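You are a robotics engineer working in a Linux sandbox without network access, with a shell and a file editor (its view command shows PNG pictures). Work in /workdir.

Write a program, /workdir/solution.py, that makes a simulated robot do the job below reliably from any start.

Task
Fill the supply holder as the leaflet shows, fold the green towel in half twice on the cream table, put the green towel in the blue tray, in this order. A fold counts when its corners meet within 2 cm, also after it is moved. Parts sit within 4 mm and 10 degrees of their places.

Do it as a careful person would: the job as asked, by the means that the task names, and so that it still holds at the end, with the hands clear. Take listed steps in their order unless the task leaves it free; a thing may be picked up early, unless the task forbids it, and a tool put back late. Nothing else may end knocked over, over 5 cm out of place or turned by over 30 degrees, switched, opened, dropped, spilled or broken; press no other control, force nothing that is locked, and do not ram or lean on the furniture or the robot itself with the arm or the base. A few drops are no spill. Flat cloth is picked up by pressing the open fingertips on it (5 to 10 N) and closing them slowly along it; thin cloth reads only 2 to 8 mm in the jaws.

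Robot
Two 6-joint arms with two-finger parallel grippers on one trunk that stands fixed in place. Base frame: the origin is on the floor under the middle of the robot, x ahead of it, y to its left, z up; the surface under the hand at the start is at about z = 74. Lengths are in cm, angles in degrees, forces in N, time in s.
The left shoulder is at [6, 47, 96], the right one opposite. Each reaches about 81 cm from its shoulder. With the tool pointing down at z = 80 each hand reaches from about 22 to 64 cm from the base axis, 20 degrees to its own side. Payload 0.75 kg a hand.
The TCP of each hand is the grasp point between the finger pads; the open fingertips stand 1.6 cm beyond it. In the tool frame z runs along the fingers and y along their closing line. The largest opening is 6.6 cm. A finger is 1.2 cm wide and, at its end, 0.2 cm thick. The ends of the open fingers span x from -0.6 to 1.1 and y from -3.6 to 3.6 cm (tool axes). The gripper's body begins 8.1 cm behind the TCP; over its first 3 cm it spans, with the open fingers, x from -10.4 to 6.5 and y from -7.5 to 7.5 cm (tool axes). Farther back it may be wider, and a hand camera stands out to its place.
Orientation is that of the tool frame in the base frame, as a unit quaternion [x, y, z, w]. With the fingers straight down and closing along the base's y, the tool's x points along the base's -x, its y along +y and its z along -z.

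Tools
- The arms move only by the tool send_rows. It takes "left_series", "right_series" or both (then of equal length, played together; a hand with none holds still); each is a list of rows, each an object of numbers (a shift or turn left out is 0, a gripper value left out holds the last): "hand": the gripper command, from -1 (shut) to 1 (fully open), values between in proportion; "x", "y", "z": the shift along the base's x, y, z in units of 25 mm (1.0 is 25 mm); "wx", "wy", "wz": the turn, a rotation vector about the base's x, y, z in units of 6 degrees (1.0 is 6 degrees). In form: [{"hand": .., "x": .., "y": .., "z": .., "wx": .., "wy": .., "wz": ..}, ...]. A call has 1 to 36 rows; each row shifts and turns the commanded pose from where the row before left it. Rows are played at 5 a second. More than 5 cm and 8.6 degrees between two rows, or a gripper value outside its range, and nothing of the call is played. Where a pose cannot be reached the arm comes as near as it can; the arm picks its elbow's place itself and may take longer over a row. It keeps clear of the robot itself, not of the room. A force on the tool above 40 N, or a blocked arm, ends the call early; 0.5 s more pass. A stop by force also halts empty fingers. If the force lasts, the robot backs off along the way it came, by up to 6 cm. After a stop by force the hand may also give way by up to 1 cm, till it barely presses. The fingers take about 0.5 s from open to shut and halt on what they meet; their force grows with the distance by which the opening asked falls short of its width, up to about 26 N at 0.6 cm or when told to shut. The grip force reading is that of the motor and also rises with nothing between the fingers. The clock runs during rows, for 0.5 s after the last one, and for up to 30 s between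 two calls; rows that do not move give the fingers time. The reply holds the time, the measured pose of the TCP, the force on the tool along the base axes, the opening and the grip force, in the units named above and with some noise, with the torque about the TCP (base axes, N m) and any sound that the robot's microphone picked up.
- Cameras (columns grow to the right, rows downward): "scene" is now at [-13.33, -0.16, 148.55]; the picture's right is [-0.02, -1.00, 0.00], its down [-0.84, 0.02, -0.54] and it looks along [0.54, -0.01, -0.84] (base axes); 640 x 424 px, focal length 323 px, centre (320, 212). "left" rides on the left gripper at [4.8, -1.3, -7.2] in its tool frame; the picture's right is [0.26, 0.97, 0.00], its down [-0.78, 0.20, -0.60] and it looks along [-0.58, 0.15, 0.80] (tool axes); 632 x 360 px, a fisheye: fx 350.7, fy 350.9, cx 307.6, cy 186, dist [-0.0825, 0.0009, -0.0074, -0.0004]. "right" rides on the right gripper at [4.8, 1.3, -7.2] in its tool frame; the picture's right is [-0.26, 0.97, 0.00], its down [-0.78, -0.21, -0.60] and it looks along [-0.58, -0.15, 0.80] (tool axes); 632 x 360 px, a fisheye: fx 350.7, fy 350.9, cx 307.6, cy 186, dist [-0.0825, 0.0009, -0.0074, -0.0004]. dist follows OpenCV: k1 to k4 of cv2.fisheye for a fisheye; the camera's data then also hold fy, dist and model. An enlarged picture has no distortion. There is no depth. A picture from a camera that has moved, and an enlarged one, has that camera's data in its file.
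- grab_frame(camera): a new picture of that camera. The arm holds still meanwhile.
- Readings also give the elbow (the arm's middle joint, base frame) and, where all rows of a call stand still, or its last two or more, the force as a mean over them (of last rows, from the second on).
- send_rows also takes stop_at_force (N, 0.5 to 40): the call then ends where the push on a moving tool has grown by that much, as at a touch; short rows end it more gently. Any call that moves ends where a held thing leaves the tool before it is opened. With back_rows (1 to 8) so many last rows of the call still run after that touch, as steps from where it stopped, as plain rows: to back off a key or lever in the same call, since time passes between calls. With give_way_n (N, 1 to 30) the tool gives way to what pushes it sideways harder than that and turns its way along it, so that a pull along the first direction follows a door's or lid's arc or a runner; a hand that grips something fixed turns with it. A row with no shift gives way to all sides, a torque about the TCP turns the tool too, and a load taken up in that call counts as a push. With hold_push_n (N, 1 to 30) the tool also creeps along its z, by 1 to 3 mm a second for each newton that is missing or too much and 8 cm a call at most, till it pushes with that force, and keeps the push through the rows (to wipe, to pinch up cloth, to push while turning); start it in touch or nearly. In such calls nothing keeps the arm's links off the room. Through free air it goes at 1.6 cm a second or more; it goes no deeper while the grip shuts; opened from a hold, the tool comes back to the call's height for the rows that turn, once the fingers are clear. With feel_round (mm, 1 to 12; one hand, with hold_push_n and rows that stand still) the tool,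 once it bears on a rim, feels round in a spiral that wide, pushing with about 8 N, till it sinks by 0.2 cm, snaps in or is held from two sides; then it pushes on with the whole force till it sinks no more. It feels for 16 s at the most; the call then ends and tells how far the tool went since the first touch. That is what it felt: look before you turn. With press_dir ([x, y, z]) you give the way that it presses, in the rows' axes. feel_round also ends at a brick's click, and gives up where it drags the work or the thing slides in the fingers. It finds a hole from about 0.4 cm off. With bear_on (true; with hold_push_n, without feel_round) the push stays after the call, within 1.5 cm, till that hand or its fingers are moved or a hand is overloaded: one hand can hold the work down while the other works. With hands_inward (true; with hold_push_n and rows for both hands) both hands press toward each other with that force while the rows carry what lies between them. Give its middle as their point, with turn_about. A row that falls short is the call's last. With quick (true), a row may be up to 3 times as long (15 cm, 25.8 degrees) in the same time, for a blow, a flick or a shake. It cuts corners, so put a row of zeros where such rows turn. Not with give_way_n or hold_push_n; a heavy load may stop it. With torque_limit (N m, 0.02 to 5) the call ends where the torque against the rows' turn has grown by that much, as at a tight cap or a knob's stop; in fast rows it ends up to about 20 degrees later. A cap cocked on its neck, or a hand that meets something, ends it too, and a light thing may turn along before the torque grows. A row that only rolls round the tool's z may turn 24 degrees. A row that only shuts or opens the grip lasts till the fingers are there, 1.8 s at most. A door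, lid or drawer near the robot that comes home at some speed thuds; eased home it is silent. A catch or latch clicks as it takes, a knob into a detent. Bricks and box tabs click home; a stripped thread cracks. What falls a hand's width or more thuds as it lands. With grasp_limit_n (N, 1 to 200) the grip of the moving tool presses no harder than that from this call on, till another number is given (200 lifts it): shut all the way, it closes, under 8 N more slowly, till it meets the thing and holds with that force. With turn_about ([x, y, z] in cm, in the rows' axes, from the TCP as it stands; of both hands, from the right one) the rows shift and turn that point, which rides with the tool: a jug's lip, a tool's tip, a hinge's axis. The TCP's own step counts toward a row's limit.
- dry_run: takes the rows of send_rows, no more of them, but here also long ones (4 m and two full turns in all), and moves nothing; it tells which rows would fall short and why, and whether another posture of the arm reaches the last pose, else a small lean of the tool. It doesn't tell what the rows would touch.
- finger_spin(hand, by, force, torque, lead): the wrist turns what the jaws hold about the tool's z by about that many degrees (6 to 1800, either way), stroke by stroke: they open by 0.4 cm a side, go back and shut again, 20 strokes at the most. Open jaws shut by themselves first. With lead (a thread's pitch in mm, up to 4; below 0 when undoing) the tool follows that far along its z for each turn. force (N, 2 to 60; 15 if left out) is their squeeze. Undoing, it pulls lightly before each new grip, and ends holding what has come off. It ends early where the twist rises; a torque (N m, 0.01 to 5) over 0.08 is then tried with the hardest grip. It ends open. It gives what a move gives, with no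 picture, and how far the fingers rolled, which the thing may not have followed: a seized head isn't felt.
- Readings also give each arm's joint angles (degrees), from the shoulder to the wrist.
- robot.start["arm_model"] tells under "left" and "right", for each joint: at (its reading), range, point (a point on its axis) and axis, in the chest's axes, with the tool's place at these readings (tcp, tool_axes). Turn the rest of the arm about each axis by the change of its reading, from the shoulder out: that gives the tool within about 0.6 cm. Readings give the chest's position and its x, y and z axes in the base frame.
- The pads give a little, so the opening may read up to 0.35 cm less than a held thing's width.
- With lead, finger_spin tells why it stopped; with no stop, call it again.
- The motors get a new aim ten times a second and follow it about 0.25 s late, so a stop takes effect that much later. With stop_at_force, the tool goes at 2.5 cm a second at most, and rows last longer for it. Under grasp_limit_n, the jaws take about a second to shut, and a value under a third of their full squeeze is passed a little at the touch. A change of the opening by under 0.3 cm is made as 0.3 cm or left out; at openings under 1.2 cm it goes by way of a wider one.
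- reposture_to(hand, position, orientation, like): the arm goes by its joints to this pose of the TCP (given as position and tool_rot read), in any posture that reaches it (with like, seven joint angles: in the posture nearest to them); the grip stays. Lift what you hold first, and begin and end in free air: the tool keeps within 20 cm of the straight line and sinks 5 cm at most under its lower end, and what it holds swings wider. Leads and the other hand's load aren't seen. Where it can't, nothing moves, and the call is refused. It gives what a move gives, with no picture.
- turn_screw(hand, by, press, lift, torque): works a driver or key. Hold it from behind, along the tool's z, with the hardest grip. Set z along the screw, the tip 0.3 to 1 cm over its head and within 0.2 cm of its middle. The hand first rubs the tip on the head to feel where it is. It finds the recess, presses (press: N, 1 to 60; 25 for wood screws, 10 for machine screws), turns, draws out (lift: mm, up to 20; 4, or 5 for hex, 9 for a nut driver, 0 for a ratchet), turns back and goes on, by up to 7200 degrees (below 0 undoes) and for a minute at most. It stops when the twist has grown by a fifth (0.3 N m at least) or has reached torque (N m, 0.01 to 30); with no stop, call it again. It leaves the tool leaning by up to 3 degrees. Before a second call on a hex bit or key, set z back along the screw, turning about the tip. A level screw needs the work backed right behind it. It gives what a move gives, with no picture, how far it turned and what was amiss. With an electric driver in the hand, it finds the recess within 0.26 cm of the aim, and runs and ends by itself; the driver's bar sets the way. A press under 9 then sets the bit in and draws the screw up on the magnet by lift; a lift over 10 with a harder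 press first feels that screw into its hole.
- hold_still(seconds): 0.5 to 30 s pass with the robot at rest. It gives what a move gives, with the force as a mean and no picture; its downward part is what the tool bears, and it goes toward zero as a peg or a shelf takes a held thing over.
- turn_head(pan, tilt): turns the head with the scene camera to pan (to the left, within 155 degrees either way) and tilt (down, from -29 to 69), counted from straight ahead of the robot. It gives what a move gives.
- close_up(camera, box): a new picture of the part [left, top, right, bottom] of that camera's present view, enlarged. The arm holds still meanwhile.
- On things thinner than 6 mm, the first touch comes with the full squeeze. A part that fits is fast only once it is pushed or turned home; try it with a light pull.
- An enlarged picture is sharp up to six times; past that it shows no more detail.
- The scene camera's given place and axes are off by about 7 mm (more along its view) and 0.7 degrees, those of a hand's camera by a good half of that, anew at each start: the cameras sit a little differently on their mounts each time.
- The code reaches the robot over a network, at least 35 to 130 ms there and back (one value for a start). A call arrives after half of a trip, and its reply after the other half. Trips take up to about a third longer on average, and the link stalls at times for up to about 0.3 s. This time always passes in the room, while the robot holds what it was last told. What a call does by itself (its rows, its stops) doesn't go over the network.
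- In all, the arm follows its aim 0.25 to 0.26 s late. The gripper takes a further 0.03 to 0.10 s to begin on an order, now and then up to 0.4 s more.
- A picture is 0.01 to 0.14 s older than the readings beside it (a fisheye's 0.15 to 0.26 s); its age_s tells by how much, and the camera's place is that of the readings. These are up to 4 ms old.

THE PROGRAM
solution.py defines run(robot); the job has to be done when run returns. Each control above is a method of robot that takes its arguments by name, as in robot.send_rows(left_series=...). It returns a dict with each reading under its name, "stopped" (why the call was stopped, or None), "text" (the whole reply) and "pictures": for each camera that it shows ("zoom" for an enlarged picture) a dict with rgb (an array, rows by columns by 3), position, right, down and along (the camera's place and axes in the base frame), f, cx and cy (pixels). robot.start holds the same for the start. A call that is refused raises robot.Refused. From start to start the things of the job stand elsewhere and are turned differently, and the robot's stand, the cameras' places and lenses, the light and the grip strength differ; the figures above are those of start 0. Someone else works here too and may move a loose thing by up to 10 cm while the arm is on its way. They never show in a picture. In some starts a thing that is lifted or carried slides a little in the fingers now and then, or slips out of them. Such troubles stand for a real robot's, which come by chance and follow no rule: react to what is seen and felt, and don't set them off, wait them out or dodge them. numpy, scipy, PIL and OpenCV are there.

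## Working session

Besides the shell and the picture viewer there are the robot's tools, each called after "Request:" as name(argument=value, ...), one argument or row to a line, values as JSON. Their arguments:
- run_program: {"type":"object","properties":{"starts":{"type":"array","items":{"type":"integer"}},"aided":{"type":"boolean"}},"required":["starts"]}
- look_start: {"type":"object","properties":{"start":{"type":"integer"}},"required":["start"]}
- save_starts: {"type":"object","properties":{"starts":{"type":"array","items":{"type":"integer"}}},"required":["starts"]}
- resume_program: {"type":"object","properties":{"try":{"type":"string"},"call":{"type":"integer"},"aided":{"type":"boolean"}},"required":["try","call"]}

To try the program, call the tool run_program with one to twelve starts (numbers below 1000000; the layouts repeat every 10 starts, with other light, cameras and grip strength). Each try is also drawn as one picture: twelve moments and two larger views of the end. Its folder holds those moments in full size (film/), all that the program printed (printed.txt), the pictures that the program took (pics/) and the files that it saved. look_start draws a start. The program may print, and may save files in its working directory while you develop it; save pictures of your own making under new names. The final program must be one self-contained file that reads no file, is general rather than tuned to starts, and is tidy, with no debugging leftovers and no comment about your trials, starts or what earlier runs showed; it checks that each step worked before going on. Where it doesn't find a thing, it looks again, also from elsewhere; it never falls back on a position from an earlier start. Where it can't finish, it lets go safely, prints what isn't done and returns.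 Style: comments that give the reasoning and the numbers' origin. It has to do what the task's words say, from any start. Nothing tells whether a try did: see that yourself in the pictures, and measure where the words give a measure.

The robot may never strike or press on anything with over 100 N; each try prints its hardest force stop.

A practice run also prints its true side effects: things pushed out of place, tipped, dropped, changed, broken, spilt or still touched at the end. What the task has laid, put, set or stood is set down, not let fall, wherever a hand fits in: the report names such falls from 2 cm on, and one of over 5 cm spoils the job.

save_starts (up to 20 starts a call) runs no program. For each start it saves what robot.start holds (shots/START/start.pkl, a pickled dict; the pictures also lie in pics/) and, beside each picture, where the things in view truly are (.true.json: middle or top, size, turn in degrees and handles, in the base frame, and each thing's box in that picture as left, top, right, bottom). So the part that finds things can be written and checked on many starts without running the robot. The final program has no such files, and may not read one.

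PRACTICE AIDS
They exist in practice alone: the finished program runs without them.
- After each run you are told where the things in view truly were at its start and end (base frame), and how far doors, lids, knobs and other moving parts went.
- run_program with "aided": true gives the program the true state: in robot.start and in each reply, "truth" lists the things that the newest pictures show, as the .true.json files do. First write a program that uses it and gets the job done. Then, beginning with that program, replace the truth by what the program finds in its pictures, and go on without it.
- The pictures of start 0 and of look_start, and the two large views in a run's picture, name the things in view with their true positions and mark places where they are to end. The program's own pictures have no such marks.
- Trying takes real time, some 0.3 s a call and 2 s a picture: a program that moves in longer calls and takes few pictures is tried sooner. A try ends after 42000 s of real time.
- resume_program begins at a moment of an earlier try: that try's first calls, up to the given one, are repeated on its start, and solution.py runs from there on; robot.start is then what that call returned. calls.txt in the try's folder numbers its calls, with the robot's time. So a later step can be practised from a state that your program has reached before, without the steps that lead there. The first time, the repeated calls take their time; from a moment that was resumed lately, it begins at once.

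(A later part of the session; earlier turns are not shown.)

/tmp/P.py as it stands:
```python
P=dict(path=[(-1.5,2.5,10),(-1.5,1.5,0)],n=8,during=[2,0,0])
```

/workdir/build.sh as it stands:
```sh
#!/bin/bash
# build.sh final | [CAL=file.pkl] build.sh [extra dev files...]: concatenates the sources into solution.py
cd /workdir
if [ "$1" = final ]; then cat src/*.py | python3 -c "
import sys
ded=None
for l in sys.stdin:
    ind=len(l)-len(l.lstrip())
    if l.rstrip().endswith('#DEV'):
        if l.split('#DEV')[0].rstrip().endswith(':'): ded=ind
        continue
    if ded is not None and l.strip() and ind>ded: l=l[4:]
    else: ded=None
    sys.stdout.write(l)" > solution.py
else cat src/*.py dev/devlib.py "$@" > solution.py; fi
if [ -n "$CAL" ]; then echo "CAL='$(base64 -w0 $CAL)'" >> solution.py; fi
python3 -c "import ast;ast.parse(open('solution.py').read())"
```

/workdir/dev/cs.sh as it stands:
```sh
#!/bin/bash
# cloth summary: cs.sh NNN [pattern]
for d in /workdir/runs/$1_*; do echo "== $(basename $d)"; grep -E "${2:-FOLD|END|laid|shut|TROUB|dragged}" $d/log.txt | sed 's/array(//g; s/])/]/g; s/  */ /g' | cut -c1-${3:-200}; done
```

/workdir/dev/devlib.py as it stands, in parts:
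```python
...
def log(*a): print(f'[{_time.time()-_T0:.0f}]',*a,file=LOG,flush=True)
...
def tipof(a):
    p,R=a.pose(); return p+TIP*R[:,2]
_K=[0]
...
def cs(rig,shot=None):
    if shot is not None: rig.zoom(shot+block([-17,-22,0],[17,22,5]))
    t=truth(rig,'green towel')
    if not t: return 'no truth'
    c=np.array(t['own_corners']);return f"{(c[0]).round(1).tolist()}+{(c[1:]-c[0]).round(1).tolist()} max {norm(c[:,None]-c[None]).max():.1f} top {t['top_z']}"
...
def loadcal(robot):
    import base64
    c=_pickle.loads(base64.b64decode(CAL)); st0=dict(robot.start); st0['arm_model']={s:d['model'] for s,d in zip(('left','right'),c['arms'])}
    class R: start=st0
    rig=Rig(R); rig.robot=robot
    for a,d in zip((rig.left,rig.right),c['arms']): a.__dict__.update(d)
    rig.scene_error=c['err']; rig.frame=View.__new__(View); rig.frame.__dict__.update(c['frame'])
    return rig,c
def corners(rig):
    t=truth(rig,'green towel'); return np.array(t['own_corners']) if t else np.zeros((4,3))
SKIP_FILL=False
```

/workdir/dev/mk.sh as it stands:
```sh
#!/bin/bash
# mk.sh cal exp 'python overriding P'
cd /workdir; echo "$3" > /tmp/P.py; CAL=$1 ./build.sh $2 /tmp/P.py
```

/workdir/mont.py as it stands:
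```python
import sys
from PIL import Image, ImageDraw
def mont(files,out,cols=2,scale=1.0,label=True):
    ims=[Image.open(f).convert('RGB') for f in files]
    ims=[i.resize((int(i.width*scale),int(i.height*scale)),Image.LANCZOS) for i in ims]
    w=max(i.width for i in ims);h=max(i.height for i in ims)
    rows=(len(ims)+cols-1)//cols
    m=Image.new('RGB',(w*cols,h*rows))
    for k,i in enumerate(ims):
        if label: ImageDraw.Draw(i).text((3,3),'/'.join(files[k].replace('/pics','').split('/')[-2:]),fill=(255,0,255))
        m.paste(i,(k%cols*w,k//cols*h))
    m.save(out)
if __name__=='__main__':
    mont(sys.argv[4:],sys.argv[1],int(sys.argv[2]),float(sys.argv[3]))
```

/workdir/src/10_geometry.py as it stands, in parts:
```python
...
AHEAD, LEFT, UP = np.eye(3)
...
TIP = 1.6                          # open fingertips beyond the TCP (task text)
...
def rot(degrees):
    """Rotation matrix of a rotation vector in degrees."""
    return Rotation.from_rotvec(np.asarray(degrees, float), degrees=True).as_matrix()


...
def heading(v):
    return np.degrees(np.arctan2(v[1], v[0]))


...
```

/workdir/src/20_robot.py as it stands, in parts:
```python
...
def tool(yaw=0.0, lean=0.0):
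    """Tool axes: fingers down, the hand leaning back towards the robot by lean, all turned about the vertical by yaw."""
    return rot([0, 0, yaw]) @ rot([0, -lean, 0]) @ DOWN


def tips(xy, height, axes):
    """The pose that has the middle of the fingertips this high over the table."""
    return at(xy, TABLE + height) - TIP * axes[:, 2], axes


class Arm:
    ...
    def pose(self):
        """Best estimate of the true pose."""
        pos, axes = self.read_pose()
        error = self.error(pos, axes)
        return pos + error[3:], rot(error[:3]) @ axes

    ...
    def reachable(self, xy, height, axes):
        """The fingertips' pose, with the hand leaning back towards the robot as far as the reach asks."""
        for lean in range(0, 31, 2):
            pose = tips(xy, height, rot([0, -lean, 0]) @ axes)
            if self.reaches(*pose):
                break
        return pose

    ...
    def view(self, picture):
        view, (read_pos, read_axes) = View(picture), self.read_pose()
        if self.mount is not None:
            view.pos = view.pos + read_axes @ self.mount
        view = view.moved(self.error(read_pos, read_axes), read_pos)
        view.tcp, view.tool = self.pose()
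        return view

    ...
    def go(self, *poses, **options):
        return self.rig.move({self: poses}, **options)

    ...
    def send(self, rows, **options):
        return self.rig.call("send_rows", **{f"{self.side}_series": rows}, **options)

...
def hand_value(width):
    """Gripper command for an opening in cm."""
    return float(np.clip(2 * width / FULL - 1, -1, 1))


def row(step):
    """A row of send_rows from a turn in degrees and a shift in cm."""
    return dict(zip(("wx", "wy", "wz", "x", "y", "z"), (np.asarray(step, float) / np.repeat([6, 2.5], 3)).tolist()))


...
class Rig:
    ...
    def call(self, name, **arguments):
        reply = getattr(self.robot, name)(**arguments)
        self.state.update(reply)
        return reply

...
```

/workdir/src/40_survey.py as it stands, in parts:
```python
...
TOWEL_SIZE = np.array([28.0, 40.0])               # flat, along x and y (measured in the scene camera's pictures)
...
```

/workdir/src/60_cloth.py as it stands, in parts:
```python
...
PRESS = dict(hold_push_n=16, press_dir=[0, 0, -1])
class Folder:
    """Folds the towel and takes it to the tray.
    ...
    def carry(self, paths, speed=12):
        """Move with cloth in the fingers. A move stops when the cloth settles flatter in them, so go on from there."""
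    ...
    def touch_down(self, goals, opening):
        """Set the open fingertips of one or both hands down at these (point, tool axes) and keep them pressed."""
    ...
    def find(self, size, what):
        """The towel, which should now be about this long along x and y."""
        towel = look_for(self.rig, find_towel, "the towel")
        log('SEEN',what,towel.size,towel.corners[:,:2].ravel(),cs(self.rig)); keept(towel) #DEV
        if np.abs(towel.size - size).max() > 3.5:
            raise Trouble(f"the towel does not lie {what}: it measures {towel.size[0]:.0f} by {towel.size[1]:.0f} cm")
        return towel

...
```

```bash
cd /workdir; dev/cs.sh 059 "SEEN|END|laid|shut|TROUB|SETB|RETRY|PINCH|CHECK|STOW|mount" 230
```

```text
== 059_start200
[58] mount left 1 None
[67] mount left 2 [-0.56 -0.14 0.28]
[612] CHECK red spool [ 0.07 -0.02 0. ] ([58.3, 43.2, 0. ], 0)
[613] CHECK black spool [ 0.07 -0.06 0. ] ([58.3, 35.9, 0. ], 0)
[613] CHECK green spool [0.11 0. 0. ] ([58.3, 28.8, 0. ], 0)
[613] CHECK glue bottle [ 0.1 -0.09 0. ] ([52. , 43.1, 0. ], 0)
[613] CHECK grease pot [ 0.03 -0.02 0. ] ([52. , 28.8 , -0.05], 0)
[613] CHECK fuse jar [-0.1 -0.11 -0. ] ([51.9, 35.9, 0. ], 0)
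[616] SEEN flat [28.75 40.35] [ 26.6 21.8 30.1 -18.2 57.9 -16.7 53.9 23.3] [26.1, 21.8, 74.1]+[[3.4, -40.0, 0.0], [31.1, -38.7, 0.0], [27.7, 1.3, 0.0]] max 49.6 top 74.2
[629] mount right 1 None
[635] mount right 2 [-0.32 -0.54 -0.56]
[851] shut [([40.68, 19. , 74.37], 0.46, [ 0.2 , -0.81, -84.63]), ([ 43.99, -13.88, 74.41], 0.68, [ 0.17, -0.88, 95.43])]
[854] PINCH [ 2.5 -2.4 3.2 -1.8]
[986] SEEN folded once [15.6 39.9] [ 33.1 20.9 33.5 -20.5 47.5 -20.3 47.5 19.3] [32.7, 20.8, 74.1]+[[-0.6, -40.0, 0.1], [0.1, -41.4, 0.0], [0.2, -1.4, 0.0]] max 41.4 top 75.8
[1053] shut [([ 40.5 , -15.47, 74.8 ], 0.35, [ 7.84, -25.62, -2.44])]
[1155] SEEN folded twice [15.12 20.22] [ 31.7 0.4 32.5 -20.2 47.3 -18.4 46.7 0.8] [31.1, 0.6, 74.2]+[[0.3, -0.4, 0.2], [1.0, -0.6, 1.2], [0.4, -1.3, -0.1]] max 1.7 top 76.2
[1199] SEEN folded twice [15.12 20.23] [ 31.7 0.4 32.5 -20.2 47.3 -18.3 46.6 0.8] [31.1, 0.6, 74.2]+[[0.3, -0.4, 0.2], [1.0, -0.6, 1.2], [0.4, -1.3, -0.1]] max 1.7 top 76.2
[1265] shut [([34.57, -5.08, 74.6 ], 0.84, [-4.7 , -1.61, 1.91])]
[1363] SNAP laid 27 [37.9, -39.5, 76.5]+[[-0.3, 0.6, 0.3], [0.5, 0.8, 2.0], [0.0, 0.3, -1.0]] max 3.1 top 79.1 0.54 [ 39.85 -36.84 75.75]
[1410] SNAP END 28 [33.4, -39.1, 74.5]+[[0.3, 0.0, 0.3], [0.5, 0.9, 0.4], [1.6, -0.1, 0.0]] max 1.6 top 77.1 6.02 [ 25.34 -50.19 107.07]
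[1414] STOWED 1.0 [21.64 15.48]
== 059_start201
[65] mount left 1 None
[75] mount left 2 [-0.14 -0.65 0.26]
[618] CHECK red spool [-0.13 0.01 -0. ] ([58.1, 43.2, 0. ], 0)
[618] CHECK black spool [-0.06 0. -0. ] ([58.2, 36. , 0. ], 0)
[618] CHECK green spool [ 0.07 -0.07 -0. ] ([58.3, 28.7, 0. ], 0)
[618] CHECK glue bottle [0.12 0.08 0. ] ([52. , 43.2, 0. ], 0)
[618] CHECK grease pot [ 0.07 -0.15 0. ] ([52. , 28.7 , -0.05], 0)
[618] CHECK fuse jar [ 0.01 -0.1 -0. ] ([52. , 35.9, 0. ], 0)
[621] SEEN flat [28.55 40.33] [ 33.5 20.9 35.8 -19.3 63.5 -18.4 60.7 21.4] [35.0, 20.6, 74.1]+[[2.2, -40.0, 0.0], [29.9, -39.6, 0.0], [27.7, 0.5, 0.0]] max 49.6 top 74.2
[637] mount right 1 None
[643] mount right 2 [-0.27 -0.26 0.22]
[855] shut [([47.81, 17.65, 74.28], 0.22, [ -0.16, -0.74, -85.99]), ([ 49.96, -15.23, 74.28], 0.22, [ 0.39, -0.33, 93.5 ])]
[858] PINCH [ 2.7 -2. 3.1 -1.8]
[983] SEEN folded once [15.17 40.21] [ 33.5 20.9 33.4 -20.6 47.4 -20.9 47.7 19.4] [34.9, 20.5, 74.1]+[[-0.8, -40.1, 0.1], [-0.2, -41.3, 0.0], [0.2, -1.4, 0.0]] max 41.3 top 75.7
[1045] shut [([ 40.88, -16.34, 74.76], 0.68, [ 6.95, -31.2 , -3.78])]
[1132] SEEN folded twice [15.15 20.38] [ 32.2 1.1 31.9 -19.7 47.1 -18.5 46.8 0.6] [33.5, 0.9, 74.2]+[[0.1, -0.7, 0.2], [0.5, -0.9, 1.1], [0.3, -1.3, -0.1]] max 1.5 top 76.6
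[1187] SEEN folded twice [15.15 20.4 ] [ 32.2 1.1 32. -19.8 47.1 -18.5 46.8 0.6] [33.5, 0.9, 74.2]+[[0.1, -0.7, 0.2], [0.5, -0.9, 1.1], [0.3, -1.3, -0.1]] max 1.5 top 76.6
[1257] shut [([34.94, -4.68, 74.58], 0.88, [-5.01, -1.23, -0.13])]
[1377] SNAP laid 27 [38.3, -39.8, 75.8]+[[0.0, 0.2, 0.6], [0.0, 0.3, 1.6], [0.1, -0.1, -0.5]] max 2.1 top 78.9 0.62 [ 37.85 -37.15 75.6 ]
[1419] SNAP END 28 [33.7, -39.3, 74.5]+[[0.3, 0.3, 0.2], [0.5, 0.6, 0.4], [1.7, 0.0, 0.0]] max 1.7 top 77.0 6.01 [ 25.34 -50.11 106.78]
[1424] STOWED 1.0 [21.17 14.9 ]
== 059_start202
[148] mount left 1 None
[160] mount left 2 [-0.03 -0.02 -0.14]
[717] CHECK red spool [0.08 0.02 0. ] ([63.3, 43.2, 0. ], 0)
[718] CHECK black spool [0.12 0.04 0. ] ([63.3, 36. , 0. ], 0)
[718] CHECK green spool [0.16 0.05 0. ] ([63.3, 28.8, 0. ], 0)
[718] CHECK glue bottle [0.01 0.01 0. ] ([57. , 43.2, 0. ], 0)
[718] CHECK grease pot [-0.07 0.03 0. ] ([57. , 28.8 , -0.05], 0)
[718] CHECK fuse jar [-0.14 -0.08 -0. ] ([57., 36., 0.], 0)
[721] SEEN flat [29.01 40.43] [ 36. 19.1 42.8 -20.4 70.7 -16.9 63.4 22.8] [34.6, 18.9, 74.1]+[[6.2, -39.7, 0.0], [33.7, -36.4, 0.0], [27.5, 3.2, 0.0]] max 49.6 top 74.2
[735] mount right 1 None
[743] mount right 2 [-0.57 -0.32 1.03]
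[915] shut [([51.05, 17.64, 74.41], 0.22, [ 0.01, -1.65, -79.38]), ([ 57.22, -15.09, 74.49], 0.22, [ -0.16, -0.68, 100.61])]
[917] PINCH [ 3. -1.5 3.7 -3.4]
[1045] SEEN folded once [15.12 40.33] [ 35. 20.5 35. -19.5 49.6 -20.2 49.2 19.3] [33.7, 20.3, 74.1]+[[-0.7, -40.0, 0.0], [2.6, -42.1, 0.1], [-0.1, -2.4, 0.0]] max 42.2 top 75.9
[1108] shut [([ 41.99, -17.07, 74.78], 0.42, [ 7.39, -24.87, -1.46])]
[1219] SEEN folded twice [16.11 20.32] [ 32.2 1.1 32.7 -19.5 47.3 -19. 48. 0.4] [30.5, 0.8, 74.1]+[[0.4, -0.9, 0.2], [4.1, -0.8, 1.9], [0.1, -2.4, 0.0]] max 4.7 top 76.5
[1248] SEEN folded twice [16.1 20.32] [ 32.2 1.1 32.7 -19.5 47.3 -19. 48.1 0.2] [30.5, 0.8, 74.1]+[[0.4, -0.9, 0.2], [4.1, -0.8, 1.9], [0.1, -2.4, 0.0]] max 4.7 top 76.5
[1328] shut [([35.21, -4.65, 74.49], 0.45, [-5.23, -1.56, -0.14])]
[1328] SETBACK the fingers have not caught all of the cloth
[1386] SEEN folded twice [15.54 19.52] [ 33.4 0.7 31.4 -18.7 46.5 -20. 48. -1.4] [31.7, 0.5, 74.1]+[[0.2, -1.0, 0.7], [3.4, -1.3, 1.7], [-0.1, -1.5, 0.0]] max 4.0 top 76.9
[1419] SEEN folded twice [15.54 19.52] [ 33.4 0.7 31.4 -18.7 46.4 -20.1 48. -1.4] [31.7, 0.5, 74.1]+[[0.2, -1.0, 0.7], [3.4, -1.3, 1.7], [-0.1, -1.5, 0.0]] max 4.0 top 76.9
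[1500] shut [([35.55, -5.3 , 74.51], 0.53, [-5.17, -0.75, -4.96])]
[1500] SETBACK the fingers have not caught all of the cloth
[1574] SEEN folded twice [14.94 19.81] [ 32.9 0.6 31.2 -18.5 46.1 -19.9 46.9 -1.1] [31.2, 0.3, 74.1]+[[0.6, -0.8, 1.3], [0.9, -3.5, 1.0], [-0.1, -1.3, 0.1]] max 3.7 top 76.4
[1610] SEEN folded twice [14.94 19.8 ] [ 32.9 0.6 31.2 -18.5 46.1 -19.9 46.9 -1.1] [31.2, 0.3, 74.1]+[[0.6, -0.8, 1.3], [0.9, -3.5, 1.0], [-0.1, -1.3, 0.1]] max 3.7 top 76.4
[1693] shut [([35.29, -5.36, 74.55], 0.78, [-4.96, -0.74, -3.92])]
[1849] SNAP laid 35 [45.8, -40.4, 74.8]+[[-0.5, 1.5, 4.0], [0.5, 0.9, 2.9], [0.1, 0.2, 0.0]] max 4.3 top 78.8 0.5 [ 48.57 -37.26 75.36]
[1934] SNAP END 36 [44.9, -42.2, 74.5]+[[-1.1, 1.6, 1.1], [0.6, 1.6, 2.4], [2.5, 0.8, 0.0]] max 3.8 top 77.0 6.02 [ 25.09 -50.09 107.15]
[1940] STOWED 1.0 [21.25 15.69]
== 059_start203
[59] mount left 1 None
[71] mount left 2 [-0.2 -0.08 0.36]
[648] CHECK red spool [ 0.08 -0.01 0. ] ([58.3, 43.2, 0. ], 0)
[648] CHECK black spool [0.09 0.03 0. ] ([58.3, 36. , 0. ], 0)
[648] CHECK green spool [ 0.13 -0.04 0. ] ([58.3, 28.7, 0. ], 0)
[648] CHECK glue bottle [0.05 0.02 0. ] ([52. , 43.2, 0. ], 0)
[648] CHECK grease pot [-0.07 0. 0. ] ([51.9 , 28.8 , -0.05], 0)
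[648] CHECK fuse jar [-0.22 -0.03 -0. ] ([51.8, 36. , 0. ], 0)
[651] SEEN flat [28.87 40.35] [ 30.6 18.4 33.8 -21.7 61.7 -20.5 58.4 19.5] [30.3, 18.3, 74.1]+[[3.2, -40.0, 0.0], [30.9, -38.8, 0.0], [27.7, 1.2, 0.0]] max 49.6 top 74.2
[664] mount right 1 None
[672] mount right 2 [-0.72 -0.24 0.21]
[907] shut [([45.52, 14.95, 74.4 ], 0.38, [ -0.75, -1.27, -85.35]), ([ 48.34, -17.08, 74.4 ], 0.49, [ 0.26, -0.63, 94.72])]
[909] PINCH [ 3.1 -1.7 3.4 -1.6]
[1029] SEEN folded once [15.57 39.59] [ 33.3 20.8 33.8 -20.6 47.4 -20.4 47.5 19. ] [32.8, 20.6, 74.1]+[[-0.2, -40.0, 0.1], [0.7, -41.4, 0.0], [0.2, -1.4, 0.0]] max 41.4 top 75.8
[1079] shut [([ 41.17, -15.36, 74.71], 0.59, [ 7.83, -25.63, -2.66])]
[1221] SEEN folded twice [15. 20.3] [ 31.8 0.8 31.8 -20. 46.8 -18.7 45.9 0.4] [31.5, 0.8, 74.2]+[[-0.1, -1.1, 0.3], [0.5, -0.9, 0.8], [0.2, -1.4, -0.1]] max 1.4 top 76.2
[1262] SEEN folded twice [15. 20.3] [ 31.8 0.8 31.8 -20. 46.8 -18.7 45.9 0.4] [31.5, 0.8, 74.2]+[[-0.1, -1.1, 0.3], [0.5, -0.9, 0.8], [0.2, -1.4, -0.1]] max 1.4 top 76.2
[1316] shut [([34.62, -4.49, 74.5 ], 1.23, [-4.75, -1.49, 0.83])]
[1427] SNAP laid 27 [37.8, -38.7, 75.7]+[[0.5, -0.9, 3.6], [0.8, -0.5, 3.6], [0.0, 0.4, -0.6]] max 4.4 top 80.2 0.35 [ 39.41 -36.75 75.78]
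[1471] SNAP END 28 [34.2, -38.4, 74.5]+[[0.2, -0.6, 1.2], [0.2, 0.0, 1.6], [2.5, -0.7, 0.0]] max 2.9 top 78.4 6.05 [ 25.34 -49.93 106.93]
[1475] STOWED 1.0 [21. 14.6]
```

```bash
cd /workdir
for s in 200 201 203; do grep -A9 "folded twice" runs/059_start$s/log.txt | tail -9 | sed 's/array(//g; s/])/]/g; s/  */ /g' | cut -c1-170; done; python3 mont.py pics/a.png 3 0.8 runs/059_start20[013]/k026.jpg runs/059_start20[013]/k027.jpg runs/059_start20[013]/k028.jpg
```

```text
[1205] new towel 0.0
[1238] level [([0.02, 0.1 , 0.49], [ 1.32, -0.57, -0.1 ], [-2.8, -5.4, 15.7], [-0.12, 0.07, -0.03]]
[1265] shut [([34.57, -5.08, 74.6 ], 0.84, [-4.7 , -1.61, 1.91])]
[1286] carried [([ 0.44, -1.22, -1.85], 0.78)] None
[1316] carried [([-0.02, -0.13, 0.22], 0.57)] None
[1336] carried [([0. , 0.12, 0.63], 0.54)] None
[1361] carried [([-0.08, 0.25, 0.05], 0.54)] None
[1363] SNAP laid 27 [37.9, -39.5, 76.5]+[[-0.3, 0.6, 0.3], [0.5, 0.8, 2.0], [0.0, 0.3, -1.0]] max 3.1 top 79.1 0.54 [ 39.85 -36.84 75.75]
[1410] SNAP END 28 [33.4, -39.1, 74.5]+[[0.3, 0.0, 0.3], [0.5, 0.9, 0.4], [1.6, -0.1, 0.0]] max 1.6 top 77.1 6.02 [ 25.34 -50.19 107.07]
[1196] new towel 0.0
[1228] level [([-0.16, 0.12, 0.51], [ 0.28, 0.31, -0.09], [-2.1, -2.3, 17.0], [0.2, 0.19, 0.19]]
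[1257] shut [([34.94, -4.68, 74.58], 0.88, [-5.01, -1.23, -0.13])]
[1277] carried [([ 0.52, -1.2 , -1.88], 0.77)] None
[1316] carried [([ 0.05, -0.23, 0.27], 0.66)] None
[1348] carried [([-0.04, 0.03, 0.8 ], 0.64)] None
[1375] carried [([-0.01, 0.16, -0.1 ], 0.62)] None
[1377] SNAP laid 27 [38.3, -39.8, 75.8]+[[0.0, 0.2, 0.6], [0.0, 0.3, 1.6], [0.1, -0.1, -0.5]] max 2.1 top 78.9 0.62 [ 37.85 -37.15 75.6 ]
[1419] SNAP END 28 [33.7, -39.3, 74.5]+[[0.3, 0.3, 0.2], [0.5, 0.6, 0.4], [1.7, 0.0, 0.0]] max 1.7 top 77.0 6.01 [ 25.34 -50.11 106.78]
[1269] new towel 0.0
[1290] level [([0.04, 0.2 , 0.37], [ 0.61, -0.09, -0.32], [-2.1, -3.1, 16.0], [0.25, 0.23, 0.13]]
[1316] shut [([34.62, -4.49, 74.5 ], 1.23, [-4.75, -1.49, 0.83])]
[1335] carried [([ 0.5 , -1.24, -1.71], 0.35)] None
[1373] carried [([-0.01, -0.2 , -0.05], 0.35)] None
[1399] carried [([0.04, 0.06, 0.84], 0.35)] None
[1425] carried [([0.09, 0.24, 0.07], 0.35)] None
[1427] SNAP laid 27 [37.8, -38.7, 75.7]+[[0.5, -0.9, 3.6], [0.8, -0.5, 3.6], [0.0, 0.4, -0.6]] max 4.4 top 80.2 0.35 [ 39.41 -36.75 75.78]
[1471] SNAP END 28 [34.2, -38.4, 74.5]+[[0.2, -0.6, 1.2], [0.2, 0.0, 1.6], [2.5, -0.7, 0.0]] max 2.9 top 78.4 6.05 [ 25.34 -49.93 106.93]
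```

View /workdir/pics/a.png

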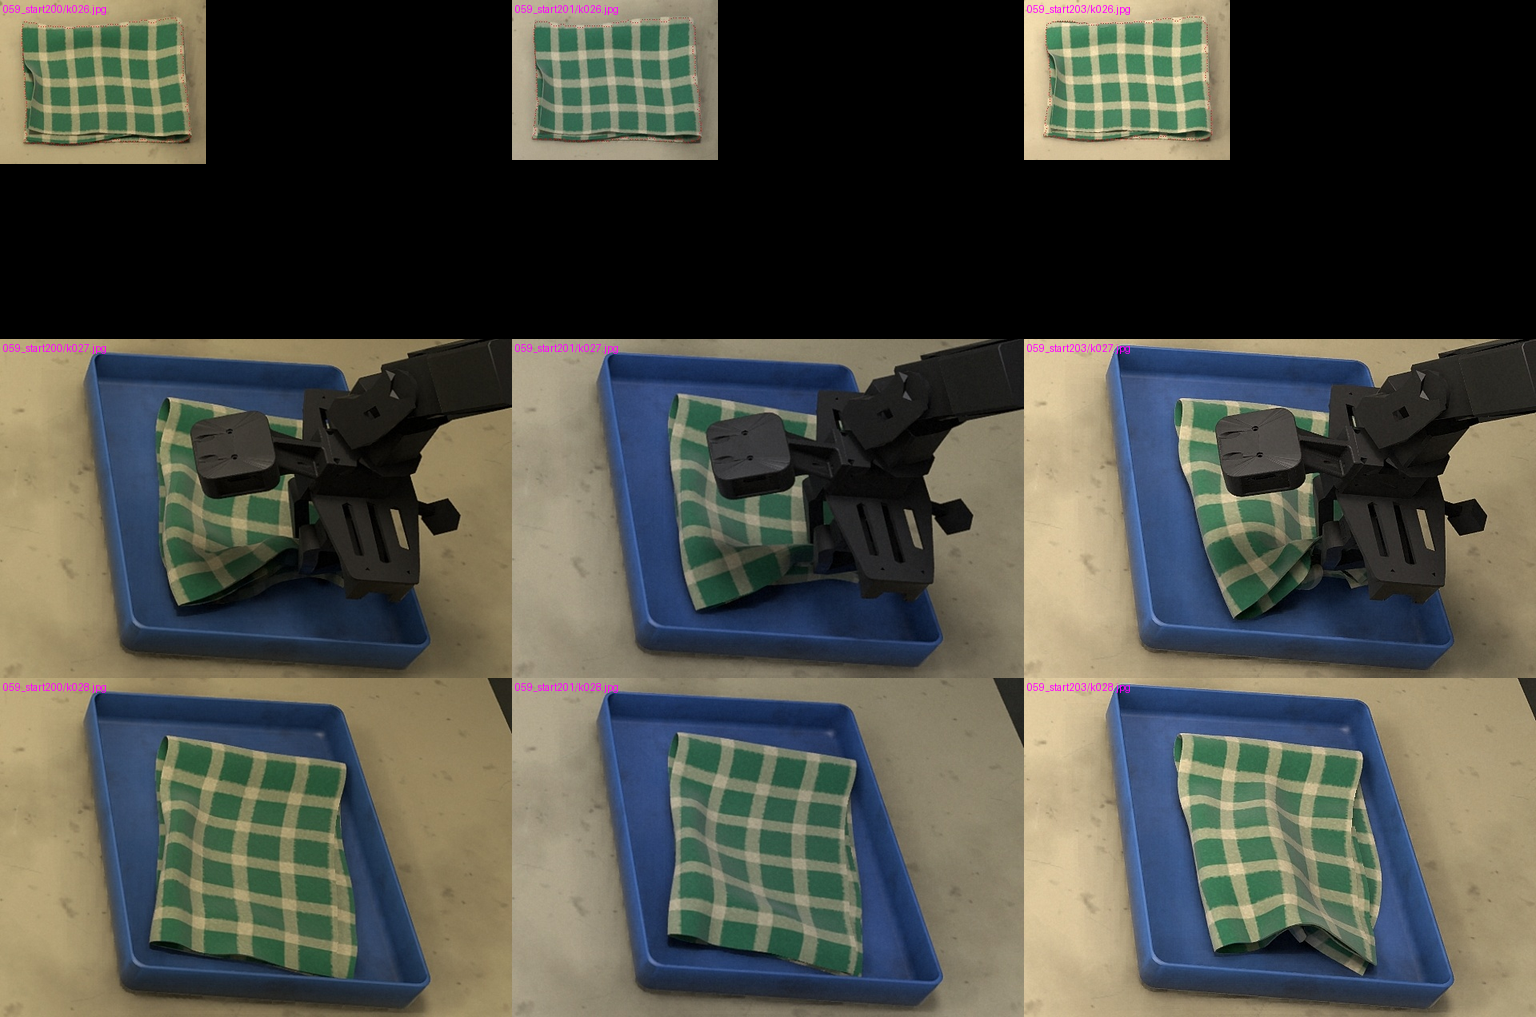

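```bash
cd /workdir; tail -24 runs/059_start203/calls.txt | tr '\n' ';'; cat > dev/exp32.py <<'E'
def shot(arm,name):
    v=arm.view(arm.rig.call("grab_frame",camera=arm.side)["pictures"][arm.side]); _K[0]+=1
    im=v.rgb[:,:,::-1].copy(); cv2.putText(im,f'{name} {arm.width:.2f}',(200,20),0,.6,(255,0,255),2); cv2.imwrite(f'k{_K[0]:03d}.jpg',im); log('SHOT',name,arm.width,tipof(arm),cs(arm.rig))
def run(robot):
    rig,c=loadcal(robot); F=Folder(rig,c['edge']); arm=rig.right
    pack=F.find(TOWEL_SIZE/2,'folded twice'); ahead,left=pack.axes.T[:2]
    edge=pack.edge(pack.corners[0]+P.get('d',3)*ahead,left); inward=-left; axes=arm.reachable(edge,0,tool(heading(ahead)))[1]
    opening,shove,gap=P.get('w',6.5),P.get('shove',1.5),P.get('gap',.7)
    across=np.cross(inward,UP)
    tilts=np.minimum(np.degrees(np.arctan2(.5,np.linspace(opening,0,12))),8)
    point,axes=edge+inward*(opening/2-gap),rot(across*tilts[0])@axes
    arm.go(tips(point,5.5,axes),speed=17,opening=opening); shot(arm,'hover')
    F.touch_down({arm:(point,axes)},opening); shot(arm,'down')
    turns=np.diff(tilts)[:,None]*across
    shifts=(opening/22+shove/3*(np.arange(11)<3))[:,None]*inward
    steps=np.hstack([turns,shifts+np.cross(np.radians(turns),UP*TIP)])
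    rows=[{"hand":hand_value(w),**row(step)} for w,step in zip(np.linspace(opening,0,12)[1:],steps)]+[{}]
    cuts=P.get('cuts',[0,3,5,7,9,12])
    for a,b in zip(cuts,cuts[1:]):
        arm.send(rows[a:b],grasp_limit_n=200,**PRESS); shot(arm,f'row{b}')
    p,R=arm.pose(); F.carry({arm:[(p+7*UP,R)]}); shot(arm,'up7')
    F.carry({arm:[(p+20*UP-5*LEFT,R)]}); shot(arm,'up20')
E
dev/mk.sh runs/059_start203/cal.pkl dev/exp32.py "P={}"
```

```text
222 280.4 s close_up;223 284.7 s send_rows;224 284.8 s close_up;225 284.9 s close_up;226 288.0 s send_rows;227 288.1 s close_up;228 289.1 s send_rows;229 290.0 s send_rows;230 291.8 s send_rows;231 293.6 s send_rows;232 297.0 s send_rows;233 299.7 s send_rows;234 304.1 s send_rows;235 306.6 s send_rows;236 309.0 s send_rows;237 309.0 s close_up;238 311.7 s send_rows;239 313.8 s send_rows;240 317.4 s send_rows;241 317.4 s close_up;242 317.5 s close_up;243 317.6 s close_up;244 317.8 s close_up;245 317.9 s close_up;
```

Request:
resume_program(
  try="059_start203",
  call=223,
  aided=true,
)

```text
start 203: the program ran to its end; ended at 305 s after 23 calls; force stops 0; side effects: gamchha is still touched; picture: runs/060_start203/film.png
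truly, at the start (base frame, cm): green wire spool middle [32.6, 54.3, 75.5], turned -175.0 degrees; red wire spool middle [37.7, 35.2, 75.5], turned -91.0 degrees; black wire spool middle [39.2, 27.8, 75.5], turned 89.0 degrees; glue bottle middle [47.2, 51.1, 77.9], turned -42.0 degrees; blue fuse jar middle [44.4, 42.1, 76.1], turned -132.0 degrees; yellow grease pot middle [30.3, 42.2, 75.6], turned -99.0 degrees; green towel middle [46.2, -1.3, 74.1], its own corners [[30.3, 18.3, 74.1], [33.5, -21.7, 74.1], [61.2, -20.5, 74.1], [58.0, 19.5, 74.1]], 100% lying open; cream table top [60.0, 1.5, 74.0], turned -90.0 degrees; towel tray top [45.0, -33.0, 74.4], turned -90.0 degrees; blue tray middle [45.0, -33.0, 75.7], turned -90.0 degrees
truly, at the end (base frame, cm): green wire spool middle [58.3, 28.7, 76.3], turned -175.0 degrees; red wire spool middle [58.3, 43.2, 76.3], turned -71.0 degrees; black wire spool middle [58.3, 36.0, 76.3], turned 88.0 degrees; glue bottle middle [52.0, 43.2, 78.7], turned -41.0 degrees; blue fuse jar middle [51.8, 36.0, 76.9], turned -132.0 degrees; yellow grease pot middle [51.9, 28.8, 76.4], turned -99.0 degrees; green towel middle [37.5, -9.1, 89.1], its own corners [[32.2, -8.8, 95.7], [32.4, -8.4, 99.2], [32.8, -9.5, 99.7], [32.5, -8.9, 94.5]], 9% lying open; cream table top [60.0, 1.5, 74.0], turned -90.0 degrees; towel tray top [45.0, -33.0, 74.4], turned -90.0 degrees; blue tray middle [45.0, -33.0, 75.7], turned -90.0 degrees
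```

```bash
cd /workdir; d=$(ls -d runs/* | tail -1); echo $d; cut -c1-200 $d/log.txt; python3 mont.py pics/a.png 3 0.8 $(ls $d/k*.jpg | tail -9)
```

```text
runs/060_start203
[1308] SEEN folded twice [15.  20.3] [ 31.8   0.8  31.8 -20.   46.8 -18.8  45.9   0.4] [31.5, 0.8, 74.2]+[[-0.1, -1.1, 0.3], [0.5, -0.9, 0.8], [0.2, -1.4, -0.1]] max 1.4 top 76.2
[1316] SHOT hover 6.44 [34.63 -2.29 79.08] [31.5, 0.8, 74.2]+[[-0.1, -1.1, 0.3], [0.5, -0.9, 0.8], [0.2, -1.4, -0.1]] max 1.4 top 76.2
[1362]   level [(array([-0.19, -0.1 ,  0.41]), array([ 0.34,  0.07, -0.04]), [-1.6, -1.7, 16.4], [0.31, 0.17, 0.11])]
[1364] SHOT down 6.26 [34.61 -1.95 74.41] [31.6, 1.0, 74.2]+[[-0.1, -1.1, 0.3], [0.5, -1.0, 0.8], [0.2, -1.4, -0.1]] max 1.4 top 76.2
[1389] SHOT row3 4.62 [34.44 -3.14 74.41] [31.6, -0.2, 74.3]+[[-0.3, -0.7, 1.6], [0.3, -0.7, 2.3], [0.2, -0.7, -0.2]] max 2.5 top 76.7
[1408] SHOT row5 3.53 [34.46 -3.92 74.39] [31.6, -1.7, 74.1]+[[-0.1, 0.0, 2.8], [0.3, 0.0, 3.4], [0.3, -0.3, 0.0]] max 3.4 top 77.5
[1427] SHOT row7 2.38 [34.55 -4.36 74.41] [31.6, -2.9, 74.2]+[[0.1, 0.4, 3.8], [0.5, 0.5, 4.3], [0.2, -0.2, -0.1]] max 4.5 top 78.5
[1445] SHOT row9 1.15 [34.57 -4.81 74.52] [31.6, -3.8, 75.1]+[[0.2, 0.3, 3.7], [0.5, 0.0, 4.1], [0.3, -0.2, -1.0]] max 5.1 top 79.2
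[1473] SHOT row12 0.45 [34.73 -4.65 74.53] [31.7, -4.1, 75.2]+[[0.1, 0.1, 3.7], [0.5, -0.7, 4.2], [0.3, -0.1, -1.1]] max 5.3 top 79.4
[1491]   carried [(array([ 0.16, -0.19, -1.21]), 0.45)] None
[1494] SHOT up7 0.45 [34.88 -4.85 80.32] [32.0, -4.4, 81.2]+[[0.2, 0.3, 3.5], [0.6, -0.6, 4.0], [0.3, -0.1, -1.3]] max 5.3 top 85.2
[1517]   carried [(array([0.26, 0.48, 0.28]), 0.45)] None
[1520] SHOT up20 0.45 [34.98 -9.16 94.81] [32.2, -8.8, 95.7]+[[0.2, 0.4, 3.5], [0.6, -0.7, 4.0], [0.3, -0.1, -1.3]] max 5.3 top 99.7
```

View /workdir/pics/a.png

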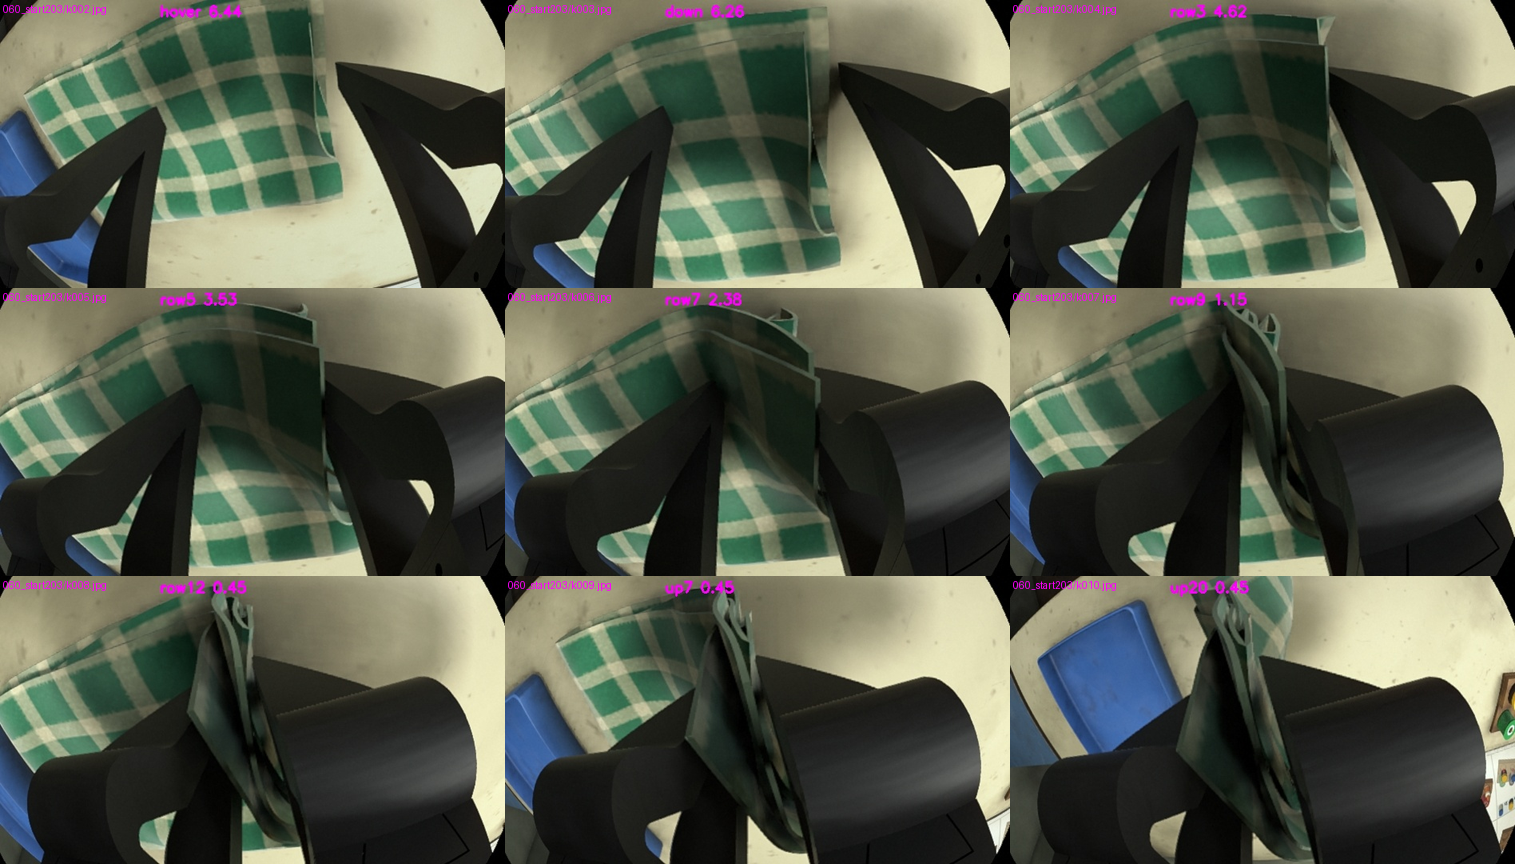

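```bash
cd /workdir
dev/cs.sh 047 "FOLD2|END|laid|shut" 150; python3 mont.py pics/a.png 4 0.62 runs/047_start10?/k004.jpg runs/047_start10?/k005.jpg runs/047_start10?/k006.jpg
```

```text
== 047_start103
[175] shut [([46.06, 15.43, 74.59], 0.48, [ -0.55, -1.69, -85.32]), ([ 48.51, -17.3 , 74.53], 0.43, [ 0.11, -1.28, 94.59])]
[295] shut [([ 41.28, -15.75, 74.87], 0.65, [ 8.2 , -25.82, -2.03])]
[372] FOLD2 [30.9, 0.9, 74.3]+[[-1.0, -1.5, 0.1], [0.2, -1.2, 0.9], [0.7, -1.3, -0.2]] max 1.8 top 76.8
[428] shut [([36.32, -5.15, 74.61], 0.7, [-5.02, -1.71, 5.11])]
[496] SNAP laid 5 [38.3, -37.2, 75.5]+[[-1.1, -0.8, 1.1], [0.1, -2.0, 6.4], [1.2, 0.5, -0.9]] max 7.8 top 81.9 0.5 [ 41.37 -34.56 77.85]
[515] SNAP END 6 [35.3, -38.5, 74.5]+[[0.8, -1.9, 0.2], [0.6, -1.3, 1.7], [2.7, -1.9, 0.0]] max 3.3 top 76.9 6.0 [ 25.37 -49.47 103.9 ]
== 047_start104
[158] shut [([46.43, 14.33, 74.44], 0.21, [ -0.61, -0.97, -85.23]), ([ 48.94, -18.25, 74.47], 0.21, [ 0.35, -0.41, 94.59])]
[283] shut [([ 40.58, -16.13, 74.87], 0.42, [ 6.96, -30.98, -2.97])]
[367] FOLD2 [29.8, 0.3, 74.2]+[[0.6, 0.3, 0.8], [0.4, -1.2, 0.6], [1.0, -0.5, -0.1]] max 1.5 top 77.8
[423] shut [([33.45, -6.37, 74.61], 0.46, [-5.51, -0.88, 1.45])]
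[513] SNAP laid 5 [38.8, -38.2, 76.6]+[[-0.2, 1.0, 1.1], [0.1, -0.7, 4.2], [2.0, 1.4, -0.4]] max 5.4 top 81.3 0.42 [ 40.63 -35.73 78.17]
[535] SNAP END 6 [35.6, -39.2, 74.5]+[[-0.5, 1.5, 0.0], [1.1, 0.8, 1.1], [1.8, -0.4, 0.0]] max 3.0 top 78.6 6.03 [ 25.26 -49.54 103.73]
== 047_start105
[163] shut [([49.75, 17.18, 73.66], 0.24, [ 0.05, -1.39, -87.93]), ([ 51.57, -15.15, 74.5 ], 0.2, [ 0.59, -1.75, 92.09])]
[306] shut [([ 40. , -15.72, 74.8 ], 1.02, [ 6.25, -25.49, -4.62])]
[393] FOLD2 [32.2, -0.9, 74.1]+[[0.4, 0.6, 0.3], [0.1, -0.8, 0.3], [3.8, 0.3, 0.0]] max 3.9 top 76.6
[451] shut [([36.57, -5.48, 74.57], 0.76, [-5.01, -1.83, 7.43])]
[540] SNAP laid 5 [38.6, -38.4, 77.5]+[[-1.6, -0.8, 3.0], [2.1, -1.9, 3.2], [2.3, 2.0, 0.1]] max 5.6 top 81.5 0.58 [ 40.23 -34.29 78.25]
[560] SNAP END 6 [35.7, -38.9, 74.5]+[[-0.5, -0.5, 0.2], [1.2, -1.3, 0.1], [0.6, 2.9, 0.0]] max 4.2 top 77.0 6.01 [ 25.25 -49.43 103.75]
== 047_start106
[164] shut [([42.57, 18.39, 74.37], 0.22, [ 0.09, -1.28, -90.74]), ([ 41.8 , -14.74, 74.29], 0.22, [-0.1 , -1.4 , 89.18])]
[286] shut [([ 41.34, -15.57, 74.78], 0.31, [ 8.57, -32.29, -2.83])]
[367] FOLD2 [33.4, 1.0, 74.3]+[[0.0, 0.0, 0.1], [0.2, -0.6, 0.8], [0.8, -1.3, -0.2]] max 1.6 top 76.1
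[422] shut [([36.09, -4.71, 74.54], 0.37, [-3.9 , -1.73, 2.41])]
[505] SNAP laid 5 [32.8, -37.4, 76.6]+[[-0.3, -1.3, 1.9], [-0.4, -1.3, 3.4], [1.4, -0.7, 1.0]] max 3.7 top 81.2 0.33 [ 34.03 -35.02 77.9 ]
[525] SNAP END 6 [31.1, -39.3, 74.5]+[[-0.9, 0.4, 0.0], [-0.7, 0.8, 0.2], [2.4, -0.4, 0.0]] max 3.4 top 77.0 6.05 [ 25.07 -49.5 103.56]
```

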